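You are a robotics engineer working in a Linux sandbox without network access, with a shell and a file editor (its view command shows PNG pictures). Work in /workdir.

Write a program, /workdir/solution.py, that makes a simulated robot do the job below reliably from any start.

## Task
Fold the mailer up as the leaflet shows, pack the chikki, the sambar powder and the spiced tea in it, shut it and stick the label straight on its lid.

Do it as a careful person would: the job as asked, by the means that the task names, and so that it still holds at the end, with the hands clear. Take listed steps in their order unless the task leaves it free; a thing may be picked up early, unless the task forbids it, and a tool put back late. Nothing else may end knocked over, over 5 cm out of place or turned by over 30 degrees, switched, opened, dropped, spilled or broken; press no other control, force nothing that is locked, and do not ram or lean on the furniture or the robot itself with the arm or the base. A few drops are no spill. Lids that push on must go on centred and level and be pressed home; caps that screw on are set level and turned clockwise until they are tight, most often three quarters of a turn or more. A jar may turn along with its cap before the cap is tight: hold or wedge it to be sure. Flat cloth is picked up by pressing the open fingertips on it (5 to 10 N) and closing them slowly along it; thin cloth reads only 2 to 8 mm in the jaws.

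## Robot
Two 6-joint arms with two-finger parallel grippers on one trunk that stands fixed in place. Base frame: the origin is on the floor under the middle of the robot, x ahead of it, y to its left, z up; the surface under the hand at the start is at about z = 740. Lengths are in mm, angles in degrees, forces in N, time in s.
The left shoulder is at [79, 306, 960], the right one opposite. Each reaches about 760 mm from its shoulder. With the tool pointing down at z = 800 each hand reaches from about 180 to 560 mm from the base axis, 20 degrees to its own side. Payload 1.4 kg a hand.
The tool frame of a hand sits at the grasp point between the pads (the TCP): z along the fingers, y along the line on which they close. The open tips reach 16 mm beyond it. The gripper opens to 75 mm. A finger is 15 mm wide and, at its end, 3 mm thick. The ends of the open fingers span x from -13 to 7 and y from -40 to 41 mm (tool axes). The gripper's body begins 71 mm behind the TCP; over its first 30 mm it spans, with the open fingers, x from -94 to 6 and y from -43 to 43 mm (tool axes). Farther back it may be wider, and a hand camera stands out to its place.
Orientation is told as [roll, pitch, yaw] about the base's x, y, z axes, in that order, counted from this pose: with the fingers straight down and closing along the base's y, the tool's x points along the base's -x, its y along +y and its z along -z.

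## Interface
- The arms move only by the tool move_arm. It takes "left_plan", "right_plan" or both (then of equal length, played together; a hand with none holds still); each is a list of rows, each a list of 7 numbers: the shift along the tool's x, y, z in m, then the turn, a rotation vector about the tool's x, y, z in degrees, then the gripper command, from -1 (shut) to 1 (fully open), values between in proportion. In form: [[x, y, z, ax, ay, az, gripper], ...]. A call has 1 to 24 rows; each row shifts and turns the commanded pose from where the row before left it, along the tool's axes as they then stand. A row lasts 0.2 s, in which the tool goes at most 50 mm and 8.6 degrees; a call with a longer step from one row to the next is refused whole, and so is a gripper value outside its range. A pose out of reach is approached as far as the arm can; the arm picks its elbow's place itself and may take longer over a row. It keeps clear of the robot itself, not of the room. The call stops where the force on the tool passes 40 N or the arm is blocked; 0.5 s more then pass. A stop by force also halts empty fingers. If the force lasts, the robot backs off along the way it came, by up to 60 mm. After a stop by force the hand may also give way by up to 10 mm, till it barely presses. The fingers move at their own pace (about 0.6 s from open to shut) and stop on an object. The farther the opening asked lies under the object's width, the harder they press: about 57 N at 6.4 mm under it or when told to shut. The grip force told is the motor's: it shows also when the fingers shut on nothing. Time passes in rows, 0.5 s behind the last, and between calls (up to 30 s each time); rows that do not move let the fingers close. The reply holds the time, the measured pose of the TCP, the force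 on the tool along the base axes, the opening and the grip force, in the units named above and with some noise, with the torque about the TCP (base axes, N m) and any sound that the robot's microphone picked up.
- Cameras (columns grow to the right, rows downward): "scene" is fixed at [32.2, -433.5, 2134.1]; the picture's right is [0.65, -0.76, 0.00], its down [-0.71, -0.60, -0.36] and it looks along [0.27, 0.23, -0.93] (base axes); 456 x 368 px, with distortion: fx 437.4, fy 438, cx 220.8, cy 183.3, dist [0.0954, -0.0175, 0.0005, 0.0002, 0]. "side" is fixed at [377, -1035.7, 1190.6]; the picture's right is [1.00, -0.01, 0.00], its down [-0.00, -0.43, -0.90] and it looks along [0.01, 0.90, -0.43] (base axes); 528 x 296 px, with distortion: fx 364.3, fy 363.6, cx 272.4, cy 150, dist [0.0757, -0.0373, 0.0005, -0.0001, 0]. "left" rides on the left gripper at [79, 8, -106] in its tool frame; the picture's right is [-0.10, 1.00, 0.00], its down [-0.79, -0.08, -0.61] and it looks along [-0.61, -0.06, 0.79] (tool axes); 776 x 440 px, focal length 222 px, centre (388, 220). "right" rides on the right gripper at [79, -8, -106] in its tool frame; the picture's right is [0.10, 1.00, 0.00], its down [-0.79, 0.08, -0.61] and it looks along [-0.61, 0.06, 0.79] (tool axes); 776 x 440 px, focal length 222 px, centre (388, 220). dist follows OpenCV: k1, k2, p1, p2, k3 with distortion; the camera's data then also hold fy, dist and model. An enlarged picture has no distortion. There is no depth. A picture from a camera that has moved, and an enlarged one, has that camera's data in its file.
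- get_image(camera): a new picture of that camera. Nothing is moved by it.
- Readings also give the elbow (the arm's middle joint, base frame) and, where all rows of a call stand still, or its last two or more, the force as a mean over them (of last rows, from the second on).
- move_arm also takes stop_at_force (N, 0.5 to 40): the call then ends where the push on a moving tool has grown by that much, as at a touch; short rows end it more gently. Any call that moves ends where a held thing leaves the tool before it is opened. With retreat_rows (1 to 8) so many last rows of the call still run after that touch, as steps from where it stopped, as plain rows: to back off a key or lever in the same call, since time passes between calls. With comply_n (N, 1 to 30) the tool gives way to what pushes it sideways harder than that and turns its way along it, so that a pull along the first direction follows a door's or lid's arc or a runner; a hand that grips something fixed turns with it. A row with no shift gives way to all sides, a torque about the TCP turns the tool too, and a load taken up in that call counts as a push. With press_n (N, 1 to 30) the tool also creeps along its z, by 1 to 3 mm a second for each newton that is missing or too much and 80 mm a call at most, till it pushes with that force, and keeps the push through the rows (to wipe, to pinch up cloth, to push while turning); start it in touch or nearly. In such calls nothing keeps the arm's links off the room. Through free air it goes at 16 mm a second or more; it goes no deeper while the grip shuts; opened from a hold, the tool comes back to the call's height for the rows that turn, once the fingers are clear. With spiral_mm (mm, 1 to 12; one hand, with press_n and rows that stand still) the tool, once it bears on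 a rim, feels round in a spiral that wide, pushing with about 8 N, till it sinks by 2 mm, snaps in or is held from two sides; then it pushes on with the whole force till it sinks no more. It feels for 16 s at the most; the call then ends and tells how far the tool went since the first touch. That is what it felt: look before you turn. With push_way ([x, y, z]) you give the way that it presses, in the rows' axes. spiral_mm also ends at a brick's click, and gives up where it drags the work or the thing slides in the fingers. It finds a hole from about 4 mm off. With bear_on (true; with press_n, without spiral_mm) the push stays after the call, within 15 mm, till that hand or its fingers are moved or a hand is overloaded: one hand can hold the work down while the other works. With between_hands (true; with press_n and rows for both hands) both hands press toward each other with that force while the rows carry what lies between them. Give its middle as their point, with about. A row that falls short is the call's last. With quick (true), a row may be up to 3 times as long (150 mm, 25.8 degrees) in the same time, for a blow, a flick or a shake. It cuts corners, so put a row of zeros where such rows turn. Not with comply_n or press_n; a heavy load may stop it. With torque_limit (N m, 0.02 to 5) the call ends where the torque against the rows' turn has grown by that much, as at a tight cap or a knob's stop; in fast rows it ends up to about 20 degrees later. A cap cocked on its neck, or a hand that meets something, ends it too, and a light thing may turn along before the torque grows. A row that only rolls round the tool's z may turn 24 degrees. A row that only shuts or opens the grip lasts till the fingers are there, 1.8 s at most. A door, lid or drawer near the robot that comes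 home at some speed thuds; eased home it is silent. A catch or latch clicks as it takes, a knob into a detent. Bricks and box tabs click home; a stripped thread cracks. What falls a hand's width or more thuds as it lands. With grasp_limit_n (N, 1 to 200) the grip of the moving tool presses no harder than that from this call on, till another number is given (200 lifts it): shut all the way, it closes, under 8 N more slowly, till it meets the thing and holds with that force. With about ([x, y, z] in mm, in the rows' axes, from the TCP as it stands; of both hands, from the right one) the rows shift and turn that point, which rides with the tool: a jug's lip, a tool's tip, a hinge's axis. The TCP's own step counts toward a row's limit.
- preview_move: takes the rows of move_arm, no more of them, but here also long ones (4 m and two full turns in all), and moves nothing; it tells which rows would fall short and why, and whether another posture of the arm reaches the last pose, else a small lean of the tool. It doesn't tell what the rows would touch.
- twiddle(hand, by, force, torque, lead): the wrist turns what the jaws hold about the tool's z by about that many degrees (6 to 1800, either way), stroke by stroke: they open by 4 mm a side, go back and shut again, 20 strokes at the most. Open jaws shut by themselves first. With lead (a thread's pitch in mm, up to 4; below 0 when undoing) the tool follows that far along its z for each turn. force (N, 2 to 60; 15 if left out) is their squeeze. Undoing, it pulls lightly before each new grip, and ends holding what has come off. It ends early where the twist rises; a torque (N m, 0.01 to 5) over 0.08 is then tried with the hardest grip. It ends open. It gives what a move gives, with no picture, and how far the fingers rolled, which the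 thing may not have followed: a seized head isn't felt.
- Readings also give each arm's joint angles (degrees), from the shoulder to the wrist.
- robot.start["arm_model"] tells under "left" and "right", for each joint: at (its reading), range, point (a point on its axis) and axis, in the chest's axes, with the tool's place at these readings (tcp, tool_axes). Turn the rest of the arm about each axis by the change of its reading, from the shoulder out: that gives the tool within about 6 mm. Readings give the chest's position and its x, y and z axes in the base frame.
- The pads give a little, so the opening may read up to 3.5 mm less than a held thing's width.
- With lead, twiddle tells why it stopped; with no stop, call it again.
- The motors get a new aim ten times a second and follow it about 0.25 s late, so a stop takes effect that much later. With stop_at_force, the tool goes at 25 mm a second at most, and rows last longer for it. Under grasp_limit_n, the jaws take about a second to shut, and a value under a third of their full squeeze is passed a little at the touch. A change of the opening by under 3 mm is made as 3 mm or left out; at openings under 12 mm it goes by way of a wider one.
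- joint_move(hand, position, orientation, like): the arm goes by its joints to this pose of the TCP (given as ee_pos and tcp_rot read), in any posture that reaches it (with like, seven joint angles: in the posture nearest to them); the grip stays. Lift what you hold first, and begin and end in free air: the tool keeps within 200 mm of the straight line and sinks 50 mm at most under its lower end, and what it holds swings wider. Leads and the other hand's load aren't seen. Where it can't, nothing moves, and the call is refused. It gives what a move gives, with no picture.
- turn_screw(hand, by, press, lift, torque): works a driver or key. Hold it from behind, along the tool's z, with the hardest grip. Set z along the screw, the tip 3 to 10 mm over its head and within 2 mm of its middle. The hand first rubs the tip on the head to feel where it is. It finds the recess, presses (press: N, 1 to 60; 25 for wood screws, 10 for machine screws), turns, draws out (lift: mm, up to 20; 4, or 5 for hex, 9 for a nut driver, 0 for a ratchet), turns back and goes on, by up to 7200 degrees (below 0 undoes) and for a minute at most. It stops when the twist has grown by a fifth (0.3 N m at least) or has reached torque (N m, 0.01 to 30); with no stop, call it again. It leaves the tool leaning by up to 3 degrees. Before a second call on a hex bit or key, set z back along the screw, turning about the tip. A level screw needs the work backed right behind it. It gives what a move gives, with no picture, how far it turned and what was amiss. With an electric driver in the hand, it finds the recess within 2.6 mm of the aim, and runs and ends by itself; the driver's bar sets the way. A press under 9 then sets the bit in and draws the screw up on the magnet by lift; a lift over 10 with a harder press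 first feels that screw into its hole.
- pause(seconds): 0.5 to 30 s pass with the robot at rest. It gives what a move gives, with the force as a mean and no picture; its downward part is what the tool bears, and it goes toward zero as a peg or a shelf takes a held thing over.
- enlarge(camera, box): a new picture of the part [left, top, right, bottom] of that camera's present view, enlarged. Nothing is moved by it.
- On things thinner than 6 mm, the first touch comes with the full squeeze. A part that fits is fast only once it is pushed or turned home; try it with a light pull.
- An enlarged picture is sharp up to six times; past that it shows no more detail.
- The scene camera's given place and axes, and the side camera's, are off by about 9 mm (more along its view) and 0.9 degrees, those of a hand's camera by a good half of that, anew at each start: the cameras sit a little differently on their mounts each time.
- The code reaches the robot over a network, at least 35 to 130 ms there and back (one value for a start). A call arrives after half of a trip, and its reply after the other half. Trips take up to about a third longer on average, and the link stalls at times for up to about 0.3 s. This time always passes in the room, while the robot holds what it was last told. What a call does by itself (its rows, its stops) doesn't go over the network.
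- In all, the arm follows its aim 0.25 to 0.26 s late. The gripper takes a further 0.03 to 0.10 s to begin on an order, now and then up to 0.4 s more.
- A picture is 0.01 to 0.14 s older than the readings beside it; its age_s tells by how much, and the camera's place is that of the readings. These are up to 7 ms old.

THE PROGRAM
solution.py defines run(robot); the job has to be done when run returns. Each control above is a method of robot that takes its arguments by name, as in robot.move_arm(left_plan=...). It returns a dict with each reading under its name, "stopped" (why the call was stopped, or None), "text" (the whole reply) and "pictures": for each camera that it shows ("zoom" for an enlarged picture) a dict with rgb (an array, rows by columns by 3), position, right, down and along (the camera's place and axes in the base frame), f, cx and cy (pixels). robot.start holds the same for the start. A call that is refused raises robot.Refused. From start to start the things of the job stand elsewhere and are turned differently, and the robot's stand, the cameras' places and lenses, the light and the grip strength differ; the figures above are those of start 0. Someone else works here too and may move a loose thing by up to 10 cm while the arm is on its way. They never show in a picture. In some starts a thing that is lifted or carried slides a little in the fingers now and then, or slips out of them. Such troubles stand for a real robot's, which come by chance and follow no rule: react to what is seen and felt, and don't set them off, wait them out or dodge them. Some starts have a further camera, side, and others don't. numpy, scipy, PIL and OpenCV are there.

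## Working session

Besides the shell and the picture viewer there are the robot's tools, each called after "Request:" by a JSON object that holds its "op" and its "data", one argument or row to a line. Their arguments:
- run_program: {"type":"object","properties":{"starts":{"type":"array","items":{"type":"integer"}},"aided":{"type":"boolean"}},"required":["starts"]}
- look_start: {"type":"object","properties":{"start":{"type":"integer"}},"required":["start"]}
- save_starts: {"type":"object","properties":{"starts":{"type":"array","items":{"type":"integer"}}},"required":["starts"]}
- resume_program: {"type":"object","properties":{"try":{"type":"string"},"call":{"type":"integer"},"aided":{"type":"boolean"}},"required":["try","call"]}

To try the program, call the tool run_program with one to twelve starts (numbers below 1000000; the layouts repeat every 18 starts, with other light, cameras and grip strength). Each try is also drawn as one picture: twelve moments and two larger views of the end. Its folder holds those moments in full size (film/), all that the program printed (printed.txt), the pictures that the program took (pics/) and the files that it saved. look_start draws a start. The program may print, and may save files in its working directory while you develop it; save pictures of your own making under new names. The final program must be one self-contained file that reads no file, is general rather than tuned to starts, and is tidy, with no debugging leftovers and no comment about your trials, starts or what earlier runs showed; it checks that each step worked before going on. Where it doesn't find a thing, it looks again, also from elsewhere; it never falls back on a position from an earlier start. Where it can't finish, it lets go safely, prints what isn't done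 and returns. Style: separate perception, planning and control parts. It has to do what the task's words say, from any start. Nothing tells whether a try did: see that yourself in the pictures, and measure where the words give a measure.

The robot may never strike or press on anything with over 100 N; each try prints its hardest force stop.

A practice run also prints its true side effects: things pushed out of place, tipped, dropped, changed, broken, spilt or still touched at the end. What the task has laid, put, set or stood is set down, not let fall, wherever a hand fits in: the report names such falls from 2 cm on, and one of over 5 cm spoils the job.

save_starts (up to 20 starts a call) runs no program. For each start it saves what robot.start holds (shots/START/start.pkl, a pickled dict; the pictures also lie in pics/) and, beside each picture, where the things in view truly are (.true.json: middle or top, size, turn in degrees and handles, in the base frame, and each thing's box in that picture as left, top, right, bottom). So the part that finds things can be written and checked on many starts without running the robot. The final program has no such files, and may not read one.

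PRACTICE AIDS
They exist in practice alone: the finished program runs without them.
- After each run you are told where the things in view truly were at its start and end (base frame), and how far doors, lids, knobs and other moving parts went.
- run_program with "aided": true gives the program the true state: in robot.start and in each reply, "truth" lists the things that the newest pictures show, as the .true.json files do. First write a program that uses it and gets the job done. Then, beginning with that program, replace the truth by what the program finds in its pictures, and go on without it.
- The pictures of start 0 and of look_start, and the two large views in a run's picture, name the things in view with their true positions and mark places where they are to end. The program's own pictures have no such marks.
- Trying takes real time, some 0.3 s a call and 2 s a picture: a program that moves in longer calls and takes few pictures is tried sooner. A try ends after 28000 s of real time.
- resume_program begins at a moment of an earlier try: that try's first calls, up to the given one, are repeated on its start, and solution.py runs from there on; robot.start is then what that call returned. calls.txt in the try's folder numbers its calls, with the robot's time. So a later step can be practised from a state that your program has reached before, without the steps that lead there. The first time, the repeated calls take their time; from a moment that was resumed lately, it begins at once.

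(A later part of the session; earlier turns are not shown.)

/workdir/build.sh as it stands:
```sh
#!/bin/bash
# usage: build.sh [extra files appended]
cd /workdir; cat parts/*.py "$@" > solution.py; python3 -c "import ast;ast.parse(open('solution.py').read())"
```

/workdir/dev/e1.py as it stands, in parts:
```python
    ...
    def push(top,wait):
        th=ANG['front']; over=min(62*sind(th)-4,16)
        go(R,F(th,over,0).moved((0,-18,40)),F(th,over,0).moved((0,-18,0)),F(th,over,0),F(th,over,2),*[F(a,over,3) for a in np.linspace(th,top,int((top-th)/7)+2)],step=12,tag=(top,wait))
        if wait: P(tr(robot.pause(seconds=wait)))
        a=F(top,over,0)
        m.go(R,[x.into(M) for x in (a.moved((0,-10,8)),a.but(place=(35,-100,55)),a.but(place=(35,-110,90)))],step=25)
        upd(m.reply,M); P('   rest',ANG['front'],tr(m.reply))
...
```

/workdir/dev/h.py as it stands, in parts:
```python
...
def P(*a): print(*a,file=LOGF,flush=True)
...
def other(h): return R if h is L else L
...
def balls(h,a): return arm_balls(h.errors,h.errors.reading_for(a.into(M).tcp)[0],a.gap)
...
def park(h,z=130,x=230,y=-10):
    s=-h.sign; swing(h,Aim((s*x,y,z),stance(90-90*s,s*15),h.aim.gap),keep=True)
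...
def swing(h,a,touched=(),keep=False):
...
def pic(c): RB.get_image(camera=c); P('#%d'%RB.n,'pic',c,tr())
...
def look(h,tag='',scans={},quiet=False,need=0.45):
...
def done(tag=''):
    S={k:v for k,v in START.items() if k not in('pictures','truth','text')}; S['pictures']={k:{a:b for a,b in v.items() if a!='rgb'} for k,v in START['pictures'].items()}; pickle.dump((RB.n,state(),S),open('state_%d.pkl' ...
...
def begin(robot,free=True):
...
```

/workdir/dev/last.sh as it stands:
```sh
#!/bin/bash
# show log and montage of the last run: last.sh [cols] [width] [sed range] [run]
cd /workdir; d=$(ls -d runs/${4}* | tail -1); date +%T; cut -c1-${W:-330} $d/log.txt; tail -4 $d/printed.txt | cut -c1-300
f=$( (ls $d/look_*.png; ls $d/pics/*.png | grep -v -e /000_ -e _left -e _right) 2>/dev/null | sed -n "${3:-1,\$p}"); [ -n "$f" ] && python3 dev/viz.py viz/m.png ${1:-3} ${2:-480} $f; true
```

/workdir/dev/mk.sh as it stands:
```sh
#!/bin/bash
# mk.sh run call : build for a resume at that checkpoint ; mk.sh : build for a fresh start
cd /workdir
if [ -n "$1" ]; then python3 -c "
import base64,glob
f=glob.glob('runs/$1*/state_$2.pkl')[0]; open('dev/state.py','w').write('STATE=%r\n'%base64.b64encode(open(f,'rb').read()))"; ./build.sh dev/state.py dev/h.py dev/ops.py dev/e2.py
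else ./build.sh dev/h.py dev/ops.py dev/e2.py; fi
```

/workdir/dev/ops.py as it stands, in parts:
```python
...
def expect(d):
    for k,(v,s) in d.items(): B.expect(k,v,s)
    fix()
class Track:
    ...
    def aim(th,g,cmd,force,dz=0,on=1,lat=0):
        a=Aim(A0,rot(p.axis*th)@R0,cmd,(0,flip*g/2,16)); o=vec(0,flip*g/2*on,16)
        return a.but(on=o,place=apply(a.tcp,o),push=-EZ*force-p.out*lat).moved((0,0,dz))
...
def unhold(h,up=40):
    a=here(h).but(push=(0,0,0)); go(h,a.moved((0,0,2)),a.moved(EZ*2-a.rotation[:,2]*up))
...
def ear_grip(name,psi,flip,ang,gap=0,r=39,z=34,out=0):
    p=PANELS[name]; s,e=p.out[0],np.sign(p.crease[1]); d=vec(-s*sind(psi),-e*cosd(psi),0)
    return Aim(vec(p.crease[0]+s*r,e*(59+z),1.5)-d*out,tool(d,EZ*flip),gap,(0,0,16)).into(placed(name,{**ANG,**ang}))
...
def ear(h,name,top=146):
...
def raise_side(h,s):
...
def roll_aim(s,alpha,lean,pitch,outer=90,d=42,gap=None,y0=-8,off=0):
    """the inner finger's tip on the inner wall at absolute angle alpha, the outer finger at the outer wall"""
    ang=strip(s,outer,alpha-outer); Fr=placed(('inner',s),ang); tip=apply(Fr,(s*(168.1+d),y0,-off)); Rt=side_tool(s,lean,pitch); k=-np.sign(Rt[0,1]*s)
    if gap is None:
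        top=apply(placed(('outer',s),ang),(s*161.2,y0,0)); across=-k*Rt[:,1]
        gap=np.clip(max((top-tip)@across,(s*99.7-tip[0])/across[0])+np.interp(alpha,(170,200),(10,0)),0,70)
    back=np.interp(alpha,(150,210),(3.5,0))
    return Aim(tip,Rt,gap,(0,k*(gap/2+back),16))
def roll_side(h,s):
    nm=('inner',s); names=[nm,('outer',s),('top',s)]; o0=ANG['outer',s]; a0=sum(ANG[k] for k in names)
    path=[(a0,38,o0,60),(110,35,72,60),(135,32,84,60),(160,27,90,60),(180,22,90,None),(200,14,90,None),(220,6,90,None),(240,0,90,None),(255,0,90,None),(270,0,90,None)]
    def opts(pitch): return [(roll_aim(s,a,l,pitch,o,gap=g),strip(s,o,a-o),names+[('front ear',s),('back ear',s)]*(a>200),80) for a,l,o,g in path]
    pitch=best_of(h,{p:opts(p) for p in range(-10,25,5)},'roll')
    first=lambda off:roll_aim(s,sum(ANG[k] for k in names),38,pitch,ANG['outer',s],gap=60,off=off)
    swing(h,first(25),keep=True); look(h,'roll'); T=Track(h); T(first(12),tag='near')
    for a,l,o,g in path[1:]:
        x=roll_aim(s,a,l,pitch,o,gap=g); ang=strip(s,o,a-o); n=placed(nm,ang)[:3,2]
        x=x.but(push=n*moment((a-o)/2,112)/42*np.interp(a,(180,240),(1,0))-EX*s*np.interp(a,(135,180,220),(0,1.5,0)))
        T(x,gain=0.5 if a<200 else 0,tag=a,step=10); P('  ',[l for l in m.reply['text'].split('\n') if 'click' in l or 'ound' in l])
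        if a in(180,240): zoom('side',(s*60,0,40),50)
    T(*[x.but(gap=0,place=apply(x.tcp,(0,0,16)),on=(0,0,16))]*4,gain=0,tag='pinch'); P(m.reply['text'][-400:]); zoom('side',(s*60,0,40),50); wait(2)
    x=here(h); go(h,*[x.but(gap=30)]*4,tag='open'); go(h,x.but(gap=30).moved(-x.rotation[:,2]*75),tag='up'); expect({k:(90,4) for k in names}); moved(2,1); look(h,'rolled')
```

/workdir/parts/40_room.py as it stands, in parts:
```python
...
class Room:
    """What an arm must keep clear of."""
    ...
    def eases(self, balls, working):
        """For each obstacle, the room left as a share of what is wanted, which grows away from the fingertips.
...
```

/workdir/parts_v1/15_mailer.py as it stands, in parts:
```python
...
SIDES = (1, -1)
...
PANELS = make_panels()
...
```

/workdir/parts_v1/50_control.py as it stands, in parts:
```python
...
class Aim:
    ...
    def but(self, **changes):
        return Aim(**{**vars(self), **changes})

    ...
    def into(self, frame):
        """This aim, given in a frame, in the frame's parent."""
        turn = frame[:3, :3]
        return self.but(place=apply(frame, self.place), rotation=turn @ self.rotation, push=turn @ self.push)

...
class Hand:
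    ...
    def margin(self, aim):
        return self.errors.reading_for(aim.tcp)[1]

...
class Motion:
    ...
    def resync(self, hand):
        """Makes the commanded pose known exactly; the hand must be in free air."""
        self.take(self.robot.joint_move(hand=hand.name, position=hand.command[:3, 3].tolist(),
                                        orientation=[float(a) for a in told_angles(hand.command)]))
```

```bash
cd /workdir; cat parts/32_sketch.py parts/34_belief.py; cat dev/off.py dev/t5.py
```

```text
# ============================================================================
# Perception: the mailer as a camera would see it
# ============================================================================

class Blank:
    """The flat blank as a map of its panels, and points along its cut edges and creases."""

    CORNER, SCALE = vec(-240, -130), 4

    def __init__(self):
        self.map = np.full((430 * self.SCALE, 480 * self.SCALE), -1, np.int8)
        shapes = [(index, panel.outline) for index, panel in enumerate(PANELS.values())]
        for index, outline in shapes + [(-1, slot) for slot in SLOTS]:
            corners = np.round(((outline - self.CORNER) * self.SCALE - 0.5) * 8).astype(np.int32)
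            cv2.fillPoly(self.map, [corners], index, shift=3)
        self.parent = np.array([NAMES.index(panel.parent or "base") for panel in PANELS.values()])
        self.lineage = np.array([[hangs_on(name, other) for other in NAMES] for name in NAMES])
        rows = np.vstack([self.rim(index, outline) for index, outline in shapes + [(0, slot) for slot in SLOTS]])
        self.points, self.out = np.c_[rows[:, :2], np.zeros(len(rows))], np.c_[rows[:, 2:4], np.zeros(len(rows))]
        self.panel, self.crease = rows[:, 4].astype(int), rows[:, 5] > 0
        grid = np.mgrid[-235:240:12, -125:295:12].reshape(2, -1).T
        self.inside = np.c_[grid, np.full(len(grid), CARD / 2)][self.panel_at(grid) >= 0]

    def panel_at(self, points):
        cell = ((points[..., :2] - self.CORNER) * self.SCALE).clip(0, vec(*self.map.shape[::-1]) - 1).astype(int)
        return self.map[cell[..., 1], cell[..., 0]]

    def rim(self, index, outline):
        """Rows of x, y, the way out, the panel, and whether it is the panel's crease."""
        rows = []
        for a, b in zip(outline, np.roll(outline, -1, 0)):
            count = int(np.linalg.norm(b - a) / 5 + 0.4)
            for part in (np.arange(count) + 0.5) / max(count, 1):
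                point, out = a + (b - a) * part, unit(b - a)[::-1] * (1, -1)
                if self.panel_at(point - 0.8 * out) != index:
                    out = -out
                beyond = self.panel_at(point + 0.8 * out)
                if beyond < 0 or beyond == self.parent[index] != index:
                    rows.append((*point, *out, index, beyond >= 0))
        return np.array(rows, float)


BLANK = Blank()


def cast(frames, eye, rays):
    """For rays from an eye: how far along each the nearest panel lies, and which it is (-1: none)."""
    origins = np.einsum("pi,pij->pj", eye - frames[:, :3, 3], frames[:, :3, :3])
    ways = rays @ frames[:, :3, :3]
    face = np.where(origins[:, 2] > CARD / 2, CARD, 0)
    far = (face - origins[:, 2])[:, None] / (ways[..., 2] + 1e-9)
    hit = BLANK.panel_at(origins[:, None] + ways * far[..., None]) == np.arange(len(frames))[:, None]
    far = np.where(hit & (far > 0), far, np.inf)
    return far.min(0), np.where(np.isfinite(far.min(0)), far.argmin(0), -1)


class Sketch:
    """The edges of the mailer that a camera sees, and how they shift in its picture as the mailer changes."""

    def __init__(self, view, camera, angles, among=slice(None)):
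        """camera: its pose in the mailer's frame."""
        self.view, frames, eye = view, all_placed(angles), camera[:3, 3]
        panel, crease = BLANK.panel[among], BLANK.crease[among]
        turn = frames[panel, :3, :3]
        points = np.einsum("nij,nj->ni", turn, BLANK.points[among]) + frames[panel, :3, 3] + turn[..., 2] * CARD / 2
        out = np.einsum("nij,nj->ni", turn, BLANK.out[among])
        outward = units(np.cross(np.cross(turn[..., 2], out), points - eye))
        outward *= np.sign(dot(outward, out))[:, None]
        facing = turn[..., 2] * np.sign(dot(eye - points, turn[..., 2]))[:, None]
        points = points + np.where(crease[:, None], outward, facing) * CARD / 2
        onward = np.einsum("nij,nj->ni", frames[BLANK.parent[panel], :3, :3], BLANK.out[among])
        seen, slope = apply(inverse(camera), points), (outward @ camera[:3, :3])[:, :2]
        gain = view.f / np.maximum(seen[:, 2], 1) / (np.linalg.norm(slope, axis=1) + 1e-6)
        keep = np.flatnonzero(view.shows(seen) & (~crease | (dot(onward, outward) < -0.1)))
        points, outward, gain = points[keep], outward[keep], gain[keep]
        aside = outward * (1.5 + 2 / gain)[:, None]
        far, hit = cast(frames, eye, np.vstack([points - aside, points + aside]) - eye)
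        (far_in, far_out), (hit_in, hit_out) = far.reshape(2, -1), hit.reshape(2, -1)
        near = 1 - 7 / np.linalg.norm(points - eye, axis=1)
        good = (hit_in >= 0) & ((hit_in == panel[keep]) | (far_in > near)) & (far_out > near)
        good &= ~crease[keep] | (hit_out < 0) | (far_out > 3 - 2 * near)
        keep, points, outward, gain = keep[good], points[good], outward[good], gain[good]
        self.panel, self.bare, self.gain = panel[keep], hit_out[good] < 0, gain
        self.pixels, self.normals = view.project(seen[keep]), units(slope[keep])
        creases = np.array([apply(frame, each.crease) for frame, each in zip(frames, PANELS.values())])
        axes = np.array([frame[:3, :3] @ each.axis for frame, each in zip(frames, PANELS.values())])
        moment = np.cross(points, outward)
        bends = (moment @ axes.T - outward @ np.cross(axes, creases).T) * BLANK.lineage[self.panel]
        self.slopes = np.c_[outward, np.radians(moment), np.radians(bends)] * gain[:, None]

    def edges(self, reach):
        return self.view.edges(self.pixels, self.normals, reach, self.bare)

    def matches(self, width=1.5):
        """From 0 to 1: how well each edge point meets an edge in the picture."""
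        offsets, strengths = self.edges(2 * width + 1)
        return (strengths * np.exp(-0.5 * (offsets / width) ** 2)).max(1, initial=0)


# ============================================================================
# Perception: what is known of the mailer and of the robot's own errors
# ============================================================================

class Belief:
    """A Kalman filter over the mailer's place, its crease angles and the errors of each camera's pose."""

    PLACE, FOLDS = slice(0, 4), slice(4, 4 + len(NAMES))

    def __init__(self, eyes):
        """eyes: for each camera an object with the values of its errors and their SPREAD."""
        spreads = [np.r_[100, 100, 6, 50, np.full(len(NAMES), 0.3)]] + [eye.SPREAD for eye in eyes]
        ends = np.cumsum([len(spread) for spread in spreads])
        self.values, self.covariance = np.zeros(ends[-1]), np.diag(np.concatenate(spreads) ** 2)
        self.values[2] = 740
        self.part = {eye: np.arange(first, last) for eye, first, last in zip(eyes, ends, ends[1:])}
        for eye, part in self.part.items():
            eye.values = self.values[part[0]:part[-1] + 1]

    @property
    def frame(self):
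        return pose(self.values[:3], rot(EZ * self.values[3]))

    @property
    def angles(self):
        return dict(zip(NAMES, self.values[self.FOLDS].tolist()))

    def index(self, name):
        return self.FOLDS.start + NAMES.index(name)

    def spread(self, name):
        return np.sqrt(self.covariance[self.index(name), self.index(name)])

    def assume(self, index, value, spread):
        self.values[index] = value
        self.covariance[index], self.covariance[:, index] = 0, 0
        self.covariance[index, index] = np.square(spread)

    def expect(self, name, angle, spread):
        self.assume(self.index(name), angle, spread)

    def loosen(self, shift=0.0, turn=0.0, folds=0.0):
        """Allows for what may have moved unseen."""
        added = np.r_[shift, shift, 0, turn, np.broadcast_to(folds, len(NAMES))] ** 2
        self.covariance[np.diag_indices(len(added))] += added

    def new_posture(self, errors, q):
        local, kept = self.part[errors][errors.LOCAL], 0.97 * errors.likeness(q)
        self.values[local] *= kept
        self.covariance[local] *= kept
        self.covariance[:, local] *= kept
        self.covariance[local, local] += (1 - kept ** 2) * errors.SPREAD[errors.LOCAL] ** 2
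        errors.posture = q

    def slopes(self, measure, indices):
        """How a function of the belief changes with each of these values."""
        start = measure()
        result = np.zeros((len(start), len(self.values)))
        for index in indices:
            self.values[index] += 0.01
            result[:, index] = (measure() - start) / 0.01
            self.values[index] -= 0.01
        return result

    def observe(self, measure, seen, noise, indices):
        """Takes in that a function of the belief was seen to have this value."""
        prior, information = self.values.copy(), np.diag(np.broadcast_to(noise, len(seen)) ** -2.0)
        for _ in range(3):
            slopes = self.slopes(measure, indices)
            across = self.covariance @ slopes.T
            surprise = seen - measure() + slopes @ (self.values - prior)
            self.values[:] = prior + across @ np.linalg.solve(slopes @ across + np.linalg.inv(information), surprise)
        self.settle(slopes, information)

    def settle(self, slopes, information):
        """Narrows the covariance by what a measurement told."""
        across = self.covariance @ slopes.T
        self.covariance -= across @ np.linalg.solve(np.eye(len(slopes)) + information @ slopes @ across,
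                                                    information @ across.T)
        self.covariance = (self.covariance + self.covariance.T) / 2


class Fit:
    """Bends the belief till its sketch of the mailer lies on the edges in one picture."""

    NOISE = 2.0  # pixels; well above the scatter, since neighbouring points err alike

    def __init__(self, belief, view, eye, camera):
        """camera: a function that gives the camera's pose in the base frame as now believed."""
        self.belief, self.view, self.camera = belief, view, camera
        self.prior = belief.values.copy()
        start = inverse(camera()) @ belief.frame
        rigid = belief.slopes(lambda: difference(start, inverse(camera()) @ belief.frame),
                              np.r_[0:4, belief.part[eye]])
        self.slopes = np.vstack([rigid, np.eye(len(self.prior))[belief.FOLDS]])
        self.across = belief.covariance @ self.slopes.T
        self.information = np.zeros((len(self.slopes),) * 2)

    def sketch(self, angles=None, among=slice(None)):
        return Sketch(self.view, inverse(self.belief.frame) @ self.camera(), angles or self.belief.angles, among)

    def learn_card(self):
        frames = all_placed(self.belief.angles)[BLANK.panel_at(BLANK.inside)]
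        points = np.einsum("nij,nj->ni", frames[:, :3, :3], BLANK.inside) + frames[:, :3, 3]
        seen = apply(inverse(self.camera()) @ self.belief.frame, points)
        self.view.learn_card(self.view.at(self.view.project(seen[self.view.shows(seen)])))

    def refine(self, width=1.0, rounds=8):
        """Draws each edge point to the edges near it, the likelier the harder, while the search narrows."""
        values, spread = self.belief.values, self.slopes @ self.across
        search, same = spread * width ** 2, np.eye(len(spread))
        for _ in range(rounds):
            sketch = self.sketch()
            if len(sketch.pixels) < 10:
                return
            slopes, start = sketch.slopes, self.slopes @ (values - self.prior)
            variance = np.minimum(dot(slopes @ search, slopes), 25 ** 2) + 0.6
            offsets, strengths = sketch.edges(min(2.5 * np.sqrt(variance.max()) + 2, 60))
            change = start
            for _ in range(3):
                misses = offsets - (slopes @ (change - start))[:, None]
                chances = strengths * np.exp(-0.5 * misses ** 2 / variance[:, None])
                total = chances.sum(1) + 1e-9
                targets = dot(chances, offsets) / total + slopes @ start
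                weights = total / (total + 0.15) * np.minimum(total, 1) ** 0.3 / (self.NOISE ** 2 + 2 * variance)
                self.information = slopes.T @ (slopes * weights[:, None])
                pull = np.linalg.solve(same + self.information @ spread, slopes.T @ (weights * targets))
                change = spread @ pull
            values[:] = self.prior + self.across @ pull
            search = 0.35 * search + 0.65 * width * np.linalg.solve(same + spread @ self.information, spread)

    def locate(self, yaws, reach):
        """Moves the believed mailer to where its outline best covers the card-coloured part of the table."""
        belief, cell = self.belief, 6
        frame, camera = belief.frame, self.camera()
        count = int(reach / cell) + 60
        ground = np.mgrid[-count:count + 1, -count:count + 1].transpose(1, 2, 0) * cell + frame[:2, 3]
        seen = apply(inverse(camera), np.dstack([ground, np.full(ground.shape[:2], frame[2, 3])]))
        evidence = (self.view.cardness(self.view.at(self.view.project(seen))) - 0.5) * self.view.shows(seen)
        frames, found = all_placed(belief.angles), []
        for yaw in yaws:
            shadow = np.zeros((121, 121), np.uint8)
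            for place, panel in zip(frames, PANELS.values()):
                corners = apply(pose(frame[:3, 3], rot(EZ * yaw)) @ place, np.insert(panel.outline, 2, CARD, 1))
                rays = corners - camera[:3, 3]
                cast_on = camera[:3, 3] + rays * (frame[2, 3] - camera[2, 3]) / np.minimum(rays[:, 2:], -20)
                cv2.fillPoly(shadow, [np.int32((cast_on - frame[:3, 3])[:, 1::-1] / cell + 60.5)], 1)
            pattern = 2 * np.float32(shadow) - cv2.dilate(shadow, np.ones((11, 11)))
            _, score, _, where = cv2.minMaxLoc(cv2.matchTemplate(np.float32(evidence), pattern, cv2.TM_CCORR))
            found.append((score, *ground[where[1] + 60, where[0] + 60], yaw))
        return max(found)[1:]

    def scan(self, name, candidates):
        """The crease angle among these at which most of the edges that it moves are met."""
        among = BLANK.lineage[BLANK.panel, NAMES.index(name)]
        scores = [(self.sketch({**self.belief.angles, name: angle}, among).matches(2.5) - 0.4).sum()
                  for angle in candidates]
        return candidates[int(np.argmax(scores))], max(scores)

    def quality(self):
        """The share of the edge points in view that meet an edge, and their number."""
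        matches = self.sketch().matches()
        return matches.sum() / (len(matches) + 5), len(matches)

    def accept(self):
        self.belief.settle(self.slopes, self.information)

    def reject(self):
        self.belief.values[:] = self.prior

import glob,os,sys,time,json
os.chdir('/workdir/viz')
for f in sorted(glob.glob('/workdir/parts/*.py'))+['/workdir/dev/h.py']: exec(open(f).read())
from PIL import Image
START=pickle.load(open('/workdir/shots/10/start.pkl','rb')); setup(START)
def at(x,y,yaw): B.values[[0,1,3]]=x,y,yaw; fix()
def mg(h,a): return round(h.margin(a.into(M)))
def qq(h,a): return h.errors.reading_for(a.into(M).tcp)[0].round()
def loadpic(f):
    p=json.load(open(f[:-4]+'.json')); p['rgb']=np.array(Image.open(f).convert('RGB')); return p
def sheet(ims,cols=2,w=900):
    ims=[cv2.resize(i,(w,w*440//776),interpolation=cv2.INTER_AREA) for i in ims]; ims+=[ims[0]*0]*(-len(ims)%cols)
    Image.fromarray(np.vstack([np.hstack(ims[i:i+cols]) for i in range(0,len(ims),cols)])).save('/workdir/viz/m.png')
exec(open('/workdir/dev/off.py').read()); exec(open('/workdir/dev/ops.py').read())
LOGF=sys.stdout
n,st,_=pickle.load(open('/workdir/runs/044_start10/state_95.pkl','rb')); restore(st); print(est())
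def put(h,a): h.q=h.aim_q=h.errors.reading_for(a.into(M).tcp)[0]; h.gap=a.gap; h.aim=a.into(M)
ANG.update({'base':0,'back':17})
put(R,Aim((-15,-59,3),stance(0,22),0,(7,0,16)))

for path in ([(17,0),(50,-8),(80,-15),(115,-30)],[(64,-13),(105,-32),(128,-46),(148,-55)]):
 for l in (153,170,190):
  for lam in ((5,10,15) if path[0][0]<20 else (25,30,35,40,50)):
    for fold in (20,35,50):
        a=wing_aim(-1,(105,l)); r=[score(L,a(*p,fold,lam,3),{**ANG,'back':p[0],'lid':p[1],('wing',-1):fold},[('wing',-1)],100,False) for p in path]
        if min(float(x[:4].rstrip('-')) for x in r)>0.75: print(l,lam,fold,*r,qq(L,a(*path[0],fold,lam)),qq(L,a(*path[-1],fold,lam)))
```

```bash
cd /workdir; W=250 dev/last.sh 3 480 '$p' 050; ls runs/050_start10 runs/050_start10/pics runs/049_start10/pics viz | head -120
```

```text
11:32:28
#101 deep r aim [-15. -59.   3.] is [-10.6 -57.3   2.1] F [-2.   1.6 15.4] o1 g2.1/59  T[366, 10, 742] y-88.0 t0 fe+=-6 i-=14 fe-=-6 front=89 back=16
#102 look held r q0.81/104/0 d [ 1.1 -1.1  1. ] E[368.4   5.4 739.6 -87.9] front=88 back=17 fe+=-9 i+=12 fe-=-7 i-=14 T[366, 10, 742] y-88.0 t0 fe+=-6 i-=14 fe-=-6 front=89 back=16
#104 look wing l q0.77/155/0 d [ 0.2 -2.6 -0.7] E[369.7   5.6 739.7 -87.9] front=87 back=16 fe+=-9 i+=12 fe-=-7 i-=14 T[366, 10, 742] y-88.0 t0 fe+=-6 fe-=-6 front=89 back=16
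#106 in l err [-4.6  0.4 -2.6] rot [-0.3  0.8  0.4] off [ 3.7 -1.8  4.2] F [-0.3  6.6 -1.9] g32.2 T[366, 9, 742] y-88.0 t0 fe+=-6 fe-=-6 w-=2 front=89 back=18
#107 shut l err [1.3 0.  1.2] rot [-0.5  0.   0.3] off [ 3.7 -1.8  4.2] F [-1.6 -2.5 -1.9] g2.1 T[366, 9, 742] y-88.0 t0 fe+=-6 fe-=-6 w-=35 front=89 back=16
#109 look [50 -8 35] r q0.66/91/1 d [-0.4 -4.5 -4.4] E[367.5   1.1 739.7 -87.5] front=84 back=44 lid=-2 fe+=-9 i+=12 fe-=-7 w-=35 i-=14 T[365, 9, 747] y-88.0 t6 fe+=-6 fe-=-6 w-=35 front=95 back=37
#109 [50 -8 35] felt 52 phi 43 seen 44 -2 e [1.2 2.  7.2] off [ 3.7 -5.6  7.4] F [-2.5  8.   0.5] T[365, 9, 747] y-88.0 t6 fe+=-6 fe-=-6 w-=35 front=95 back=37
#111 look [ 80 -15  35] r q0.54/87/6 d [-0.6 -0.  -2. ] E[364.3  -0.9 739.7 -87.4] front=85 back=70 lid=-3 fe+=-9 i+=12 fe-=-7 w-=34 i-=14 T[365, 9, 749] y-88.0 t7 fe+=-6 fe-=-6 w-=38 front=96 back=64 lid=-4
#111 [ 80 -15  35] felt 76 phi 67 seen 70 -3 e [-3.2  4.8 12.2] off [  3.7 -13.5   8.8] F [-0.4  7.8 -0.3] T[365, 9, 749] y-88.0 t7 fe+=-6 fe-=-6 w-=38 front=96 back=64 lid=-4
#113 look [100 -20  35] r q0.65/52/1 d [-3.9  5.6  1.5] E[362.3  -1.4 739.6 -87.1] front=88 back=97 lid=-13 fe+=-9 i+=12 fe-=-7 w-=35 o-=2 i-=14 T[364, 10, 746] y-87.0 t4 fe+=-6 i-=14 fe-=-6 w-=39 front=94 back=95 lid=-15
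#113 [100 -20  35] felt 103 phi 82 seen 97 -13 e [-7.2 -5.3  5.9] off [  3.7 -16.    8.3] F [-4.7  6.8  3.3] T[364, 10, 746] y-87.0 t4 fe+=-6 i-=14 fe-=-6 w-=39 front=94 back=95 lid=-15
#115 look [112 -25  35] r q0.69/47/1 d [-2.7  3.5  1.9] E[362.7  -0.4 739.6 -86.8] front=89 back=111 lid=-24 fe+=-9 i+=12 fe-=-7 w-=35 o-=2 i-=14 T[362, 10, 743] y-86.0 t1 fe+=-6 i-=14 fe-=-6 w-=39 front=91 back=109 lid=-20
#115 [112 -25  35] felt 119 phi 87 seen 111 -24 e [-10.   -7.3  -1.7] off [  3.7 -16.9   7.9] F [-3.7  6.3  1.9] T[362, 10, 743] y-86.0 t1 fe+=-6 i-=14 fe-=-6 w-=39 front=91 back=109 lid=-20
#118 [ 66 -13  35] felt 63 phi 55 seen 57 -0 e [-9.4  0.9 -1.1] off [ 1.1 -5.1  2.4] F [-4.3 -4.4  3.9] T[362, 10, 741] y-86.0 t0 fe+=-6 fe-=-6 w-=36 front=90 back=60 lid=-2
#119 regrip l err [-2.5  1.4 -0.8] rot [0.2 0.3 0.1] off [ 0. -0.  0.] F [-0.8 -1.6  0. ] g14.0 T[362, 10, 742] y-86.0 t0 fe+=-6 fe-=-6 w-=22 front=90 back=59 lid=-5
#120 shut l err [-0.9  0.4  0.4] rot [-0.3 -0.1 -0.1] off [ 0. -0.  0.] F [-0.5 -2.7 -0.7] g2.1 T[362, 11, 742] y-86.0 t0 fe+=-6 fe-=-6 w-=34 front=90 back=56 lid=-2
#122 [100 -32  30] felt 95 phi 70 seen 91 -21 e [-0.8  4.2  0.1] off [ 0.  -6.7 -1.2] F [-1.3  8.2  2.6] T[362, 11, 741] y-86.0 t0 fe+=-6 fe-=-6 w-=29 front=90 back=92 lid=-21
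#124 [122 -44  30] felt 116 phi 82 seen 111 -29 e [-0.1  2.8  2.9] off [  0.  -14.1  -5.8] F [-0.1  5.9  4.9] T[362, 11, 741] y-86.0 t0 fe+=-6 i-=14 fe-=-6 w-=29 front=90 back=111 lid=-28
#126 look [138 -51  30] r q0.60/20/6 d [-0.6 -0.1 -0.3] E[363.4   8.2 739.6 -87.4] base=2 front=90 back=138 lid=-48 fe+=-11 i+=12 fe-=-7 be-=-4 w-=30 t-=2 i-=12 T[362, 11, 742] y-86.0 t0 fe+=-6 i-=14 fe-=-6 w-=30 front=90 back=134 lid=-43
#126 [138 -51  30] felt 141 phi 90 seen 138 -48 e [-1.1 -5.4 -1.8] off [  0.  -13.9  -5.6] F [2.9 6.7 7.2] T[362, 11, 742] y-86.0 t0 fe+=-6 i-=14 fe-=-6 w-=30 front=90 back=134 lid=-43
#128 look [148 -55  30] r q0.47/20/0 d [-0.1  0.1 -0.2] E[363.5   8.1 739.6 -87.5] front=90 back=139 lid=-43 fe+=-11 i+=12 fe-=-7 be-=-4 w-=30 t-=2 i-=12 T[362, 11, 742] y-86.0 t0 fe+=-6 i-=14 be-=-5 fe-=-6 w-=30 front=89 back=137 lid=-40
#128 [148 -55  30] felt 145 phi 96 seen 139 -43 e [-0.9 -1.8  3.4] off [  0.  -17.5 -11.4] F [ 1.   2.1 12.2] T[362, 11, 742] y-86.0 t0 fe+=-6 i-=14 be-=-5 fe-=-6 w-=30 front=89 back=137 lid=-40
#130 look [148 -55  30] r q0.43/20/0 d [0. 0. 0.] E[363.5   8.1 739.6 -87.5] front=90 back=142 lid=-45 fe+=-11 i+=12 fe-=-7 be-=-4 w-=30 t-=2 i-=12 T[362, 11, 742] y-86.0 t0 fe+=-6 i-=14 be-=-12 fe-=-6 w-=30 front=89 back=141 lid=-42
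#130 [148 -55  30] felt 148 phi 97 seen 142 -45 e [ 0.2 -4.4  1.1] off [  0.  -20.1 -15.5] F [-1.8  0.6 15.6] T[362, 11, 742] y-86.0 t0 fe+=-6 i-=14 be-=-12 fe-=-6 w-=30 front=89 back=141 lid=-42
#132 look [148 -55  30] r q0.41/20/0 d [0. 0. 0.] E[363.5   8.1 739.6 -87.5] front=90 back=145 lid=-47 fe+=-11 i+=12 fe-=-7 be-=-4 w-=30 t-=2 i-=12 T[362, 11, 742] y-86.0 t0 fe+=-6 i-=14 be-=-17 fe-=-6 w-=30 front=89 back=143 lid=-44
#132 [148 -55  30] felt 150 phi 97 seen 145 -47 e [ 0.2 -5.9 -1.8] off [  0.  -21.5 -17.7] F [-2.3 -0.4 16.5] T[362, 11, 742] y-86.0 t0 fe+=-6 i-=14 be-=-17 fe-=-6 w-=30 front=89 back=143 lid=-44
#134 look [148 -55  30] r q0.32/20/1 d [0. 0. 0.] E[363.5   8.1 739.6 -87.5] front=90 back=146 lid=-49 fe+=-11 i+=12 fe-=-7 be-=-4 w-=30 t-=2 i-=12 T[362, 11, 742] y-86.0 t0 fe+=-6 i-=14 be-=-21 fe-=-6 w-=30 front=89 back=144 lid=-46
#134 [148 -55  30] felt 152 phi 98 seen 146 -49 e [ 0.5 -7.  -3.3] off [  0.  -22.3 -18.9] F [-2.5 -0.5 16.3] T[362, 11, 742] y-86.0 t0 fe+=-6 i-=14 be-=-21 fe-=-6 w-=30 front=89 back=144 lid=-46
#137 return l aim [-104.9   84.7  106.4] is [-105.3   85.6  107.3] F [ 0.4 -7.4 -0.3] o17 g2.1/59  T[362, 11, 742] y-86.0 t0 fe+=-6 be-=-12 fe-=-6 w-=4 front=89 back=86 lid=-26 flap=-20
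#138 off l aim [-147.2   95.2  131. ] is [-147.9   97.7  131. ] F [ 2.1 -5.6  0.2] o16 g30.1/0  T[362, 11, 742] y-86.0 t0 fe+=-6 be-=-12 fe-=-6 w-=14 front=89 back=81 lid=-26
#139 look passed l q0.65/161/1 d [ 3.   3.8 -0.7] E[362.2  10.  739.6 -87. ] front=90 back=82 lid=-28 fe+=-6 o+=-3 t+=3 i+=14 fe-=-9 be-=-13 w-=17 t-=2 i-=12 T[362, 11, 742] y-86.0 t0 fe+=-6 be-=-12 fe-=-6 w-=14 front=89 back=81 lid=-26
#141 look  r q0.83/195/0 d [ 1.3 -4.4 -1.4] E[363.9   8.2 739.6 -86.5] front=82 back=81 lid=-27 flap=-19 fe+=-6 be+=-4 w+=-5 o+=-3 t+=3 i+=14 fe-=-9 be-=-13 w-=16 t-=2 i-=12 T[362, 12, 741] y-86.0 t0 fe+=-6 i-=14 be-=-12 fe-=-6 w-=14 front=84 back=80
#142 pic side T[362, 12, 741] y-86.0 t0 fe+=-6 i-=14 be-=-12 fe-=-6 w-=14 front=84 back=80 lid=-26
== #142  E[363.9   8.2 739.6 -86.5] front=82 back=81 lid=-27 flap=-19 fe+=-6 be+=-4 w+=-5 o+=-3 t+=3 i+=14 fe-=-9 be-=-13 w-=16 t-=2 i-=12
runs/049_start10/pics:
252_side.json
252_side.png
260_right.json
260_right.png
271_right.json
271_right.png
274_right.json
274_right.png
280_zoom.json
280_zoom.png
284_zoom.json
284_zoom.png
288_zoom.json
288_zoom.png
292_right.json
292_right.png
295_side.json
295_side.png

runs/050_start10:
calls.txt
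data.pkl
film
film.png
log.txt
look_102.png
look_104.png
look_109.png
look_111.png
look_113.png
look_115.png
look_118.png
look_122.png
look_124.png
look_126.png
look_128.png
look_130.png
look_132.png
look_134.png
look_139.png
look_141.png
pics
printed.txt
solution.py
state_142.pkl

runs/050_start10/pics:
132_right.json
132_right.png
134_left.json
134_left.png
139_right.json
139_right.png
142_right.json
142_right.png
144_right.json
144_right.png
146_right.json
146_right.png
149_right.json
149_right.png
154_right.json
154_right.png
156_right.json
156_right.png
158_right.json
158_right.png
160_right.json
160_right.png
162_right.json
162_right.png
165_right.json
165_right.png
167_right.json
167_right.png
168_zoom.json
168_zoom.png
173_left.json
173_left.png
175_right.json
175_right.png
176_side.json
176_side.png

viz:
cal_006.pkl
leaf.png
log.txt
m.png
maps.png
ortho.npy
ortho.png
scenes0.png
scenes1.png
```

View /workdir/runs/050_start10/pics/168_zoom.png

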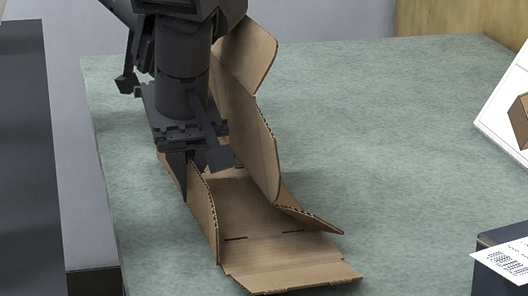

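View /workdir/viz/leaf.png

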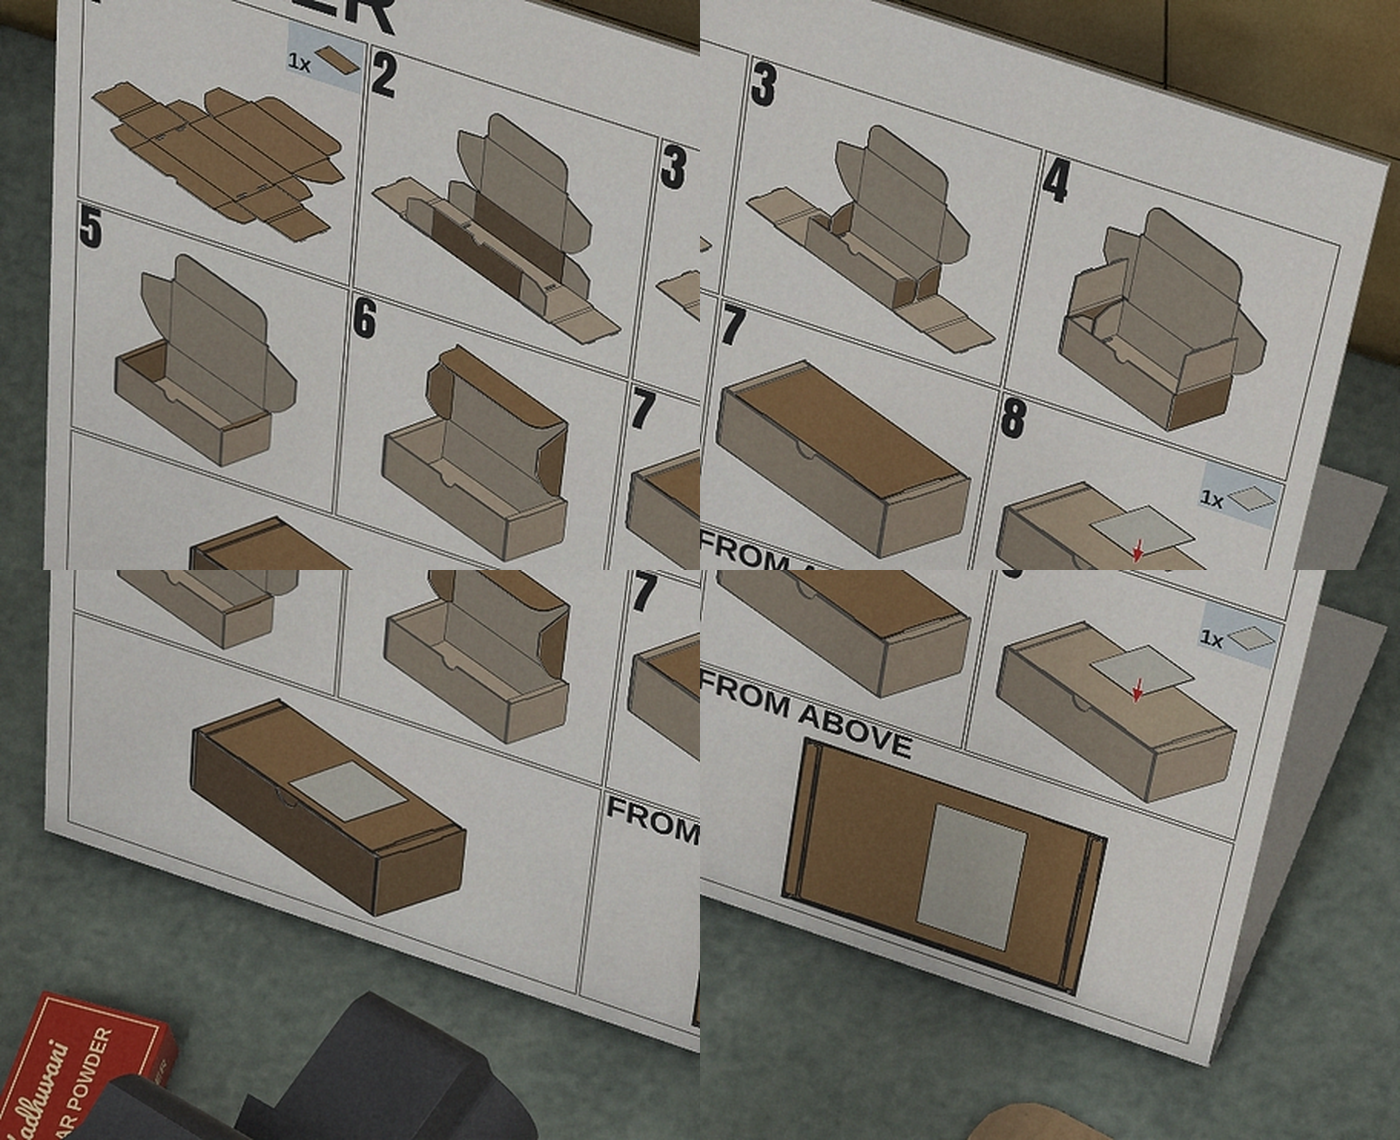

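View /workdir/runs/049_start10/pics/288_zoom.png

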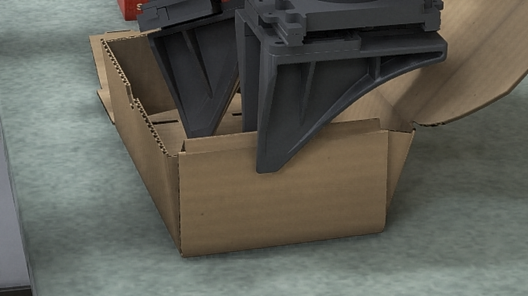

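```bash
cd /workdir; cat > dev/e2.py <<'E'
def main(robot):
    begin(robot)
    ear(R,('front ear',1)); ear(R,('back ear',1)); unhold(L); ear(L,('front ear',-1)); ear(L,('back ear',-1)); unhold(R); park(L); pic('side'); done()
    raise_side(R,1); pic('side'); done()
E
dev/mk.sh 050 142
```

```text
(no output)
```

Request:
{"op": "resume_program", "data": {
  "try": "050_start10",
  "call": 142,
  "aided": true
}}

```text
start 10: the program ran to its end; ended at 412 s after 86 calls; force stops 0; side effects: parcel is still touched; picture: runs/051_start10/film.png
truly, at the start (base frame, mm): mailer middle [391.0, -20.0, 741.0], turned -73.0 degrees; chikki middle [373.0, -516.0, 749.0], turned -139.0 degrees; mailer inside top [395.0, -19.0, 743.0], turned -73.0 degrees; sambar powder middle [370.0, 331.0, 751.0], turned 179.0 degrees; spiced tea middle [294.0, -304.0, 751.0], turned -154.0 degrees; label middle [545.0, -311.0, 815.0], turned -74.0 degrees; mailer right front ear middle [341.0, -162.0, 741.0], turned to -0.0 degrees (shut 90.0, open 0.0); mailer right wall top middle [439.0, -178.0, 741.0], turned to 0.0 degrees (shut 90.0, open 0.0); mailer right inner wall middle [449.0, -210.0, 741.0], turned to 0.0 degrees (shut 90.0, open 0.0); mailer right outer wall middle [429.0, -144.0, 741.0], turned to -0.0 degrees (shut 90.0, open 0.0); mailer left inner wall middle [333.0, 170.0, 741.0], turned to 0.0 degrees (shut 90.0, open 0.0); mailer front wall middle [304.0, -46.0, 741.0], turned to 0.0 degrees (shut 90.0, open 0.0); mailer left wall top middle [343.0, 138.0, 741.0], turned to 0.0 degrees (shut 90.0, open 0.0); mailer right back ear middle [511.0, -110.0, 741.0], turned to 0.0 degrees (shut 90.0, open 0.0); label feeder middle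 [581.0, -300.0, 777.0], turned -74.0 degrees; mailer left outer wall middle [353.0, 104.0, 741.0], turned to -0.0 degrees (shut 90.0, open 0.0)
truly, at the end (base frame, mm): mailer middle [358.0, 10.0, 741.0], turned -86.0 degrees; chikki middle [373.0, -516.0, 749.0], turned -139.0 degrees; mailer inside top [362.0, 10.0, 743.0], turned -86.0 degrees; sambar powder middle [370.0, 331.0, 751.0], turned 179.0 degrees; spiced tea middle [294.0, -304.0, 751.0], turned -154.0 degrees; label middle [545.0, -311.0, 815.0], turned -74.0 degrees; mailer left front ear middle [315.0, 103.0, 774.0], turned to 86.0 degrees (shut 90.0, open 0.0); mailer front wall middle [296.0, 5.0, 773.0], turned to 84.5 degrees (shut 90.0, open 0.0); mailer left back ear middle [391.0, 111.0, 777.0], turned to 81.1 degrees (shut 90.0, open 0.0); mailer right inner wall middle [369.0, -151.0, 820.0], turned to 14.8 degrees (shut 90.0, open 0.0); mailer left outer wall middle [348.0, 139.0, 742.0], turned to 0.1 degrees (shut 90.0, open 0.0); mailer back wall middle [424.0, 14.0, 772.0], turned to 76.1 degrees (shut 90.0, open 0.0); mailer right wall top middle [368.0, -134.0, 790.0], turned to -0.5 degrees (shut 90.0, open 0.0); mailer left wall top middle [346.0, 174.0, 742.0], turned to 0.9 degrees (shut 90.0, open 0.0); mailer right front ear middle [329.0, -89.0, 774.0], turned to 86.3 degrees (shut 90.0, open 0.0); mailer right outer wall middle [366.0, -110.0, 765.0], turned to 47.2 degrees (shut 90.0, open 0.0)
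truly, parts that move: mailer right front ear turns from 90 (shut) to 0 (open) degrees: -0 at the start, -6.2 to 147 on the way, 86.3 at the end; mailer right wall top turns from 90 (shut) to 0 (open) degrees: 0 at the start, -1 to 4.5 on the way, -0.5 at the end; mailer right inner wall turns from 90 (shut) to 0 (open) degrees: 0 at the start, 0 to 22.5 on the way, 14.8 at the end; mailer right outer wall turns from 90 (shut) to 0 (open) degrees: -0 at the start, -0.2 to 89.1 on the way, 47.2 at the end; mailer left inner wall turns from 90 (shut) to 0 (open) degrees: 0 at the start, 0 to 14.3 on the way, 14.3 at the end; mailer front wall turns from 90 (shut) to 0 (open) degrees: 0 at the start, 0 to 96.1 on the way, 84.5 at the end; mailer left wall top turns from 90 (shut) to 0 (open) degrees: 0 at the start, -0.1 to 1 on the way, 0.9 at the end; mailer right back ear turns from 90 (shut) to 0 (open) degrees: 0 at the start, -12.3 to 138.7 on the way, 81.4 at the end
```

```bash
cd /workdir; W=260 dev/last.sh 2 600 '$p' | grep -v -e '   tq' -e 'shut r' -e 'shut l' -e ' at [rl]' | grep -e best -e steady -e 'ear done' -e '==' -e HALT -e raised -e pic -e Error -e line
```

```text
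best fe+ r (10, 1) 1.09 1.30reach 1.22reach 2.21front 1.95w+ 1.38w+ 1.47w+ 1.57lid 1.09front
steady l 1.44 (-140, 0) t12>-150 c-45
#161 look ear done r q0.81/346/0 d [-1.6  2.7 -0.8] E[364.    7.3 739.  -87.8] front=84 back=80 lid=-27 flap=-19 fe+=88 be+=-13 t+=2 i+=12 fe-=-7 be-=-13 w-=15 t-=2 i-=12 T[360, 11, 741] y-87.0 t0 front=83 be-=-12 fe+=86 fe-=-6 i-=14 be+=-12
best be+ r (55, 1) -0.10 1.48w+ -0.10w+ 1.48t+ 1.66i+ 1.23fe+ 0.99fe+ 0.76front -0.01front
#174 look ear done r q0.73/280/0 d [ 2.7  3.6 -0.1] E[362.1   9.4 738.9 -89.2] front=85 back=79 lid=-29 flap=-19 fe+=87 be+=89 w+=2 t+=3 i+=11 fe-=-7 be-=-11 w-=14 t-=3 i-=12 T[361, 15, 741] y-89.0 t0 front=84 be-=-9 fe+=86 fe-=-6 i-=14 be+=81
best fe- l (10, -1) 0.58 0.66reach 0.58reach 2.20front 1.20w- 1.08w- 0.99w- 1.47lid 1.09front
steady r 1.48 (140, -40) t12>-30 c-105
#191 look ear done l q0.75/351/0 d [ 2.1  4.3 -1. ] E[362.7  10.8 738.4 -88.5] front=87 back=79 lid=-29 flap=-19 fe+=85 be+=79 t+=3 i+=11 fe-=86 be-=-10 w-=13 t-=3 i-=12 T[358, 16, 742] y-88.0 t0 w-=14 front=85 be-=-9 fe+=86 fe-=86 i+=14 be+=81
best be- l (55, -1) -0.26 0.83t+ -0.26w- 0.97t+ 1.82i- 1.33fe- 1.25fe- 0.81front -0.07front
steady r 1.45 (140, 0) t12>-30 c-135
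#208 look ear done l q0.65/305/0 d [-3.7  4.4 -1.3] E[359.9   9.5 738.2 -86.3] front=86 back=78 lid=-30 flap=-18 fe+=85 be+=80 t+=3 i+=11 fe-=87 be-=89 w-=14 t-=5 i-=11 T[357, 11, 741] y-86.0 t0 w-=15 be-=81 fe+=86 fe-=86 i+=14 be+=81
#211 pic side T[357, 12, 742] y-86.0 t0 front=85 fe+=86 back=77 i-=14 i+=14 be+=81
== #211  E[359.9   9.5 738.2 -86.3] front=86 back=78 lid=-30 flap=-18 fe+=85 be+=80 t+=3 i+=11 fe-=87 be-=89 w-=14 t-=5 i-=11
best raise r 10 1.19 1.40table 1.23i+ 1.26i+ 1.26i+ 1.19i+ 1.19i+
steady l 0.69 (-40, -15) t24>-155 c-118
#227 look raised r q0.78/314/0 d [-2.2 -2.   0. ] E[359.8   7.7 738.4 -86.3] front=87 back=77 lid=-30 flap=-19 fe+=87 be+=82 o+=45 t+=2 i+=14 fe-=87 be-=89 w-=14 t-=5 i-=12 T[358, 10, 741] y-86.0 t0 front=84 be-=81 fe+=86 back=76 o+=47 fe-=86 i+=15
#228 pic side T[358, 10, 741] y-86.0 t0 front=84 be-=81 fe+=86 back=76 o+=47 fe-=86 i+=15
== #228  E[359.8   7.7 738.4 -86.3] front=87 back=77 lid=-30 flap=-19 fe+=87 be+=82 o+=45 t+=2 i+=14 fe-=87 be-=89 w-=14 t-=5 i-=12
```

```bash
cd /workdir; cat >> dev/ops.py <<'E'

def ear_hold(h,name,sweep,N=14):
    w=PANELS[name].parent; o=other(h); swept=np.array([balls(o,a) for a in sweep]); w0=ANG[w]; th=min(ANG[name],86)
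    if h.aim.push.any(): unhold(h)
    g=lambda psi,flip,wa,gap,out=0:ear_grip(name,psi,flip,{w:wa,name:th},gap,r=37,z=36,out=out)
    best=None
    for psi in range(-30,50,5):
        for flip in SIDES:
            e=[]
            for wa,gap,out in ((w0,22,30),(w0,22,0),(90,3,0)):
                a=g(psi,flip,wa,gap,out); d=Room(M,{**ANG,w:wa},BLOCKS,swept if wa==90 else None,[name]).eases(balls(h,a),100); d['reach']=h.margin(a.into(M))/14; e.append(min((v,str(k)) for k,v in d.items()))
            v=min(min(e)[0],1.3)-abs(psi)/200
            if best is None or v>best[0]: best=v,psi,flip,e
    _,psi,flip,e=best; P('ear hold',psi,flip,[('%.2f'%v,k) for v,k in e])
    swing(h,g(psi,flip,w0,22,50)); look(h,'ear hold'); w0=ANG[w]; th=ANG[name]; T=Track(h); T(g(psi,flip,w0,22,30)); T(g(psi,flip,w0,22,0),gain=0.5,tag='at'); T(*[g(psi,flip,w0,0)]*4,gain=0,tag='shut')
    T(*[g(psi,flip,wa,0).but(push=(0,0,-n)) for wa,n in zip(np.linspace(w0,91,6),np.linspace(3,N,6))],gain=0,tag='upright'); expect({w:(90,2)})
E
cat > dev/e2.py <<'E'
def main(robot):
    begin(robot,False); m.resync(R); L.aim=L.aim.but(push=(0,0,-1))
    unhold(L); m.resync(L)
    ear_hold(L,('back ear',-1),[roll_aim(1,a,l,10) for a,l in ((150,25),(270,0))]); pic('side'); done()
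    roll_side(R,1); pic('side'); done()
E
sed -i 's/path=\[(a0,38,o0,60),(110,35,72,60),(135,32,84,60),(160,27,90,60),(180,22,90,None),(200,14,90,None),(220,6,90,None),(240,0,90,None),(255,0,90,None),(270,0,90,None)\]/path=[(a0,38,o0,60),(110,35,72,60),(135,32,82,60),(160,27,87,60),(180,22,87,None),(200,14,87,None),(220,6,88,None),(240,0,89,None),(255,0,90,None),(270,0,90,None)]/' dev/ops.py
dev/mk.sh 051 228
```

```text
(no output)
```

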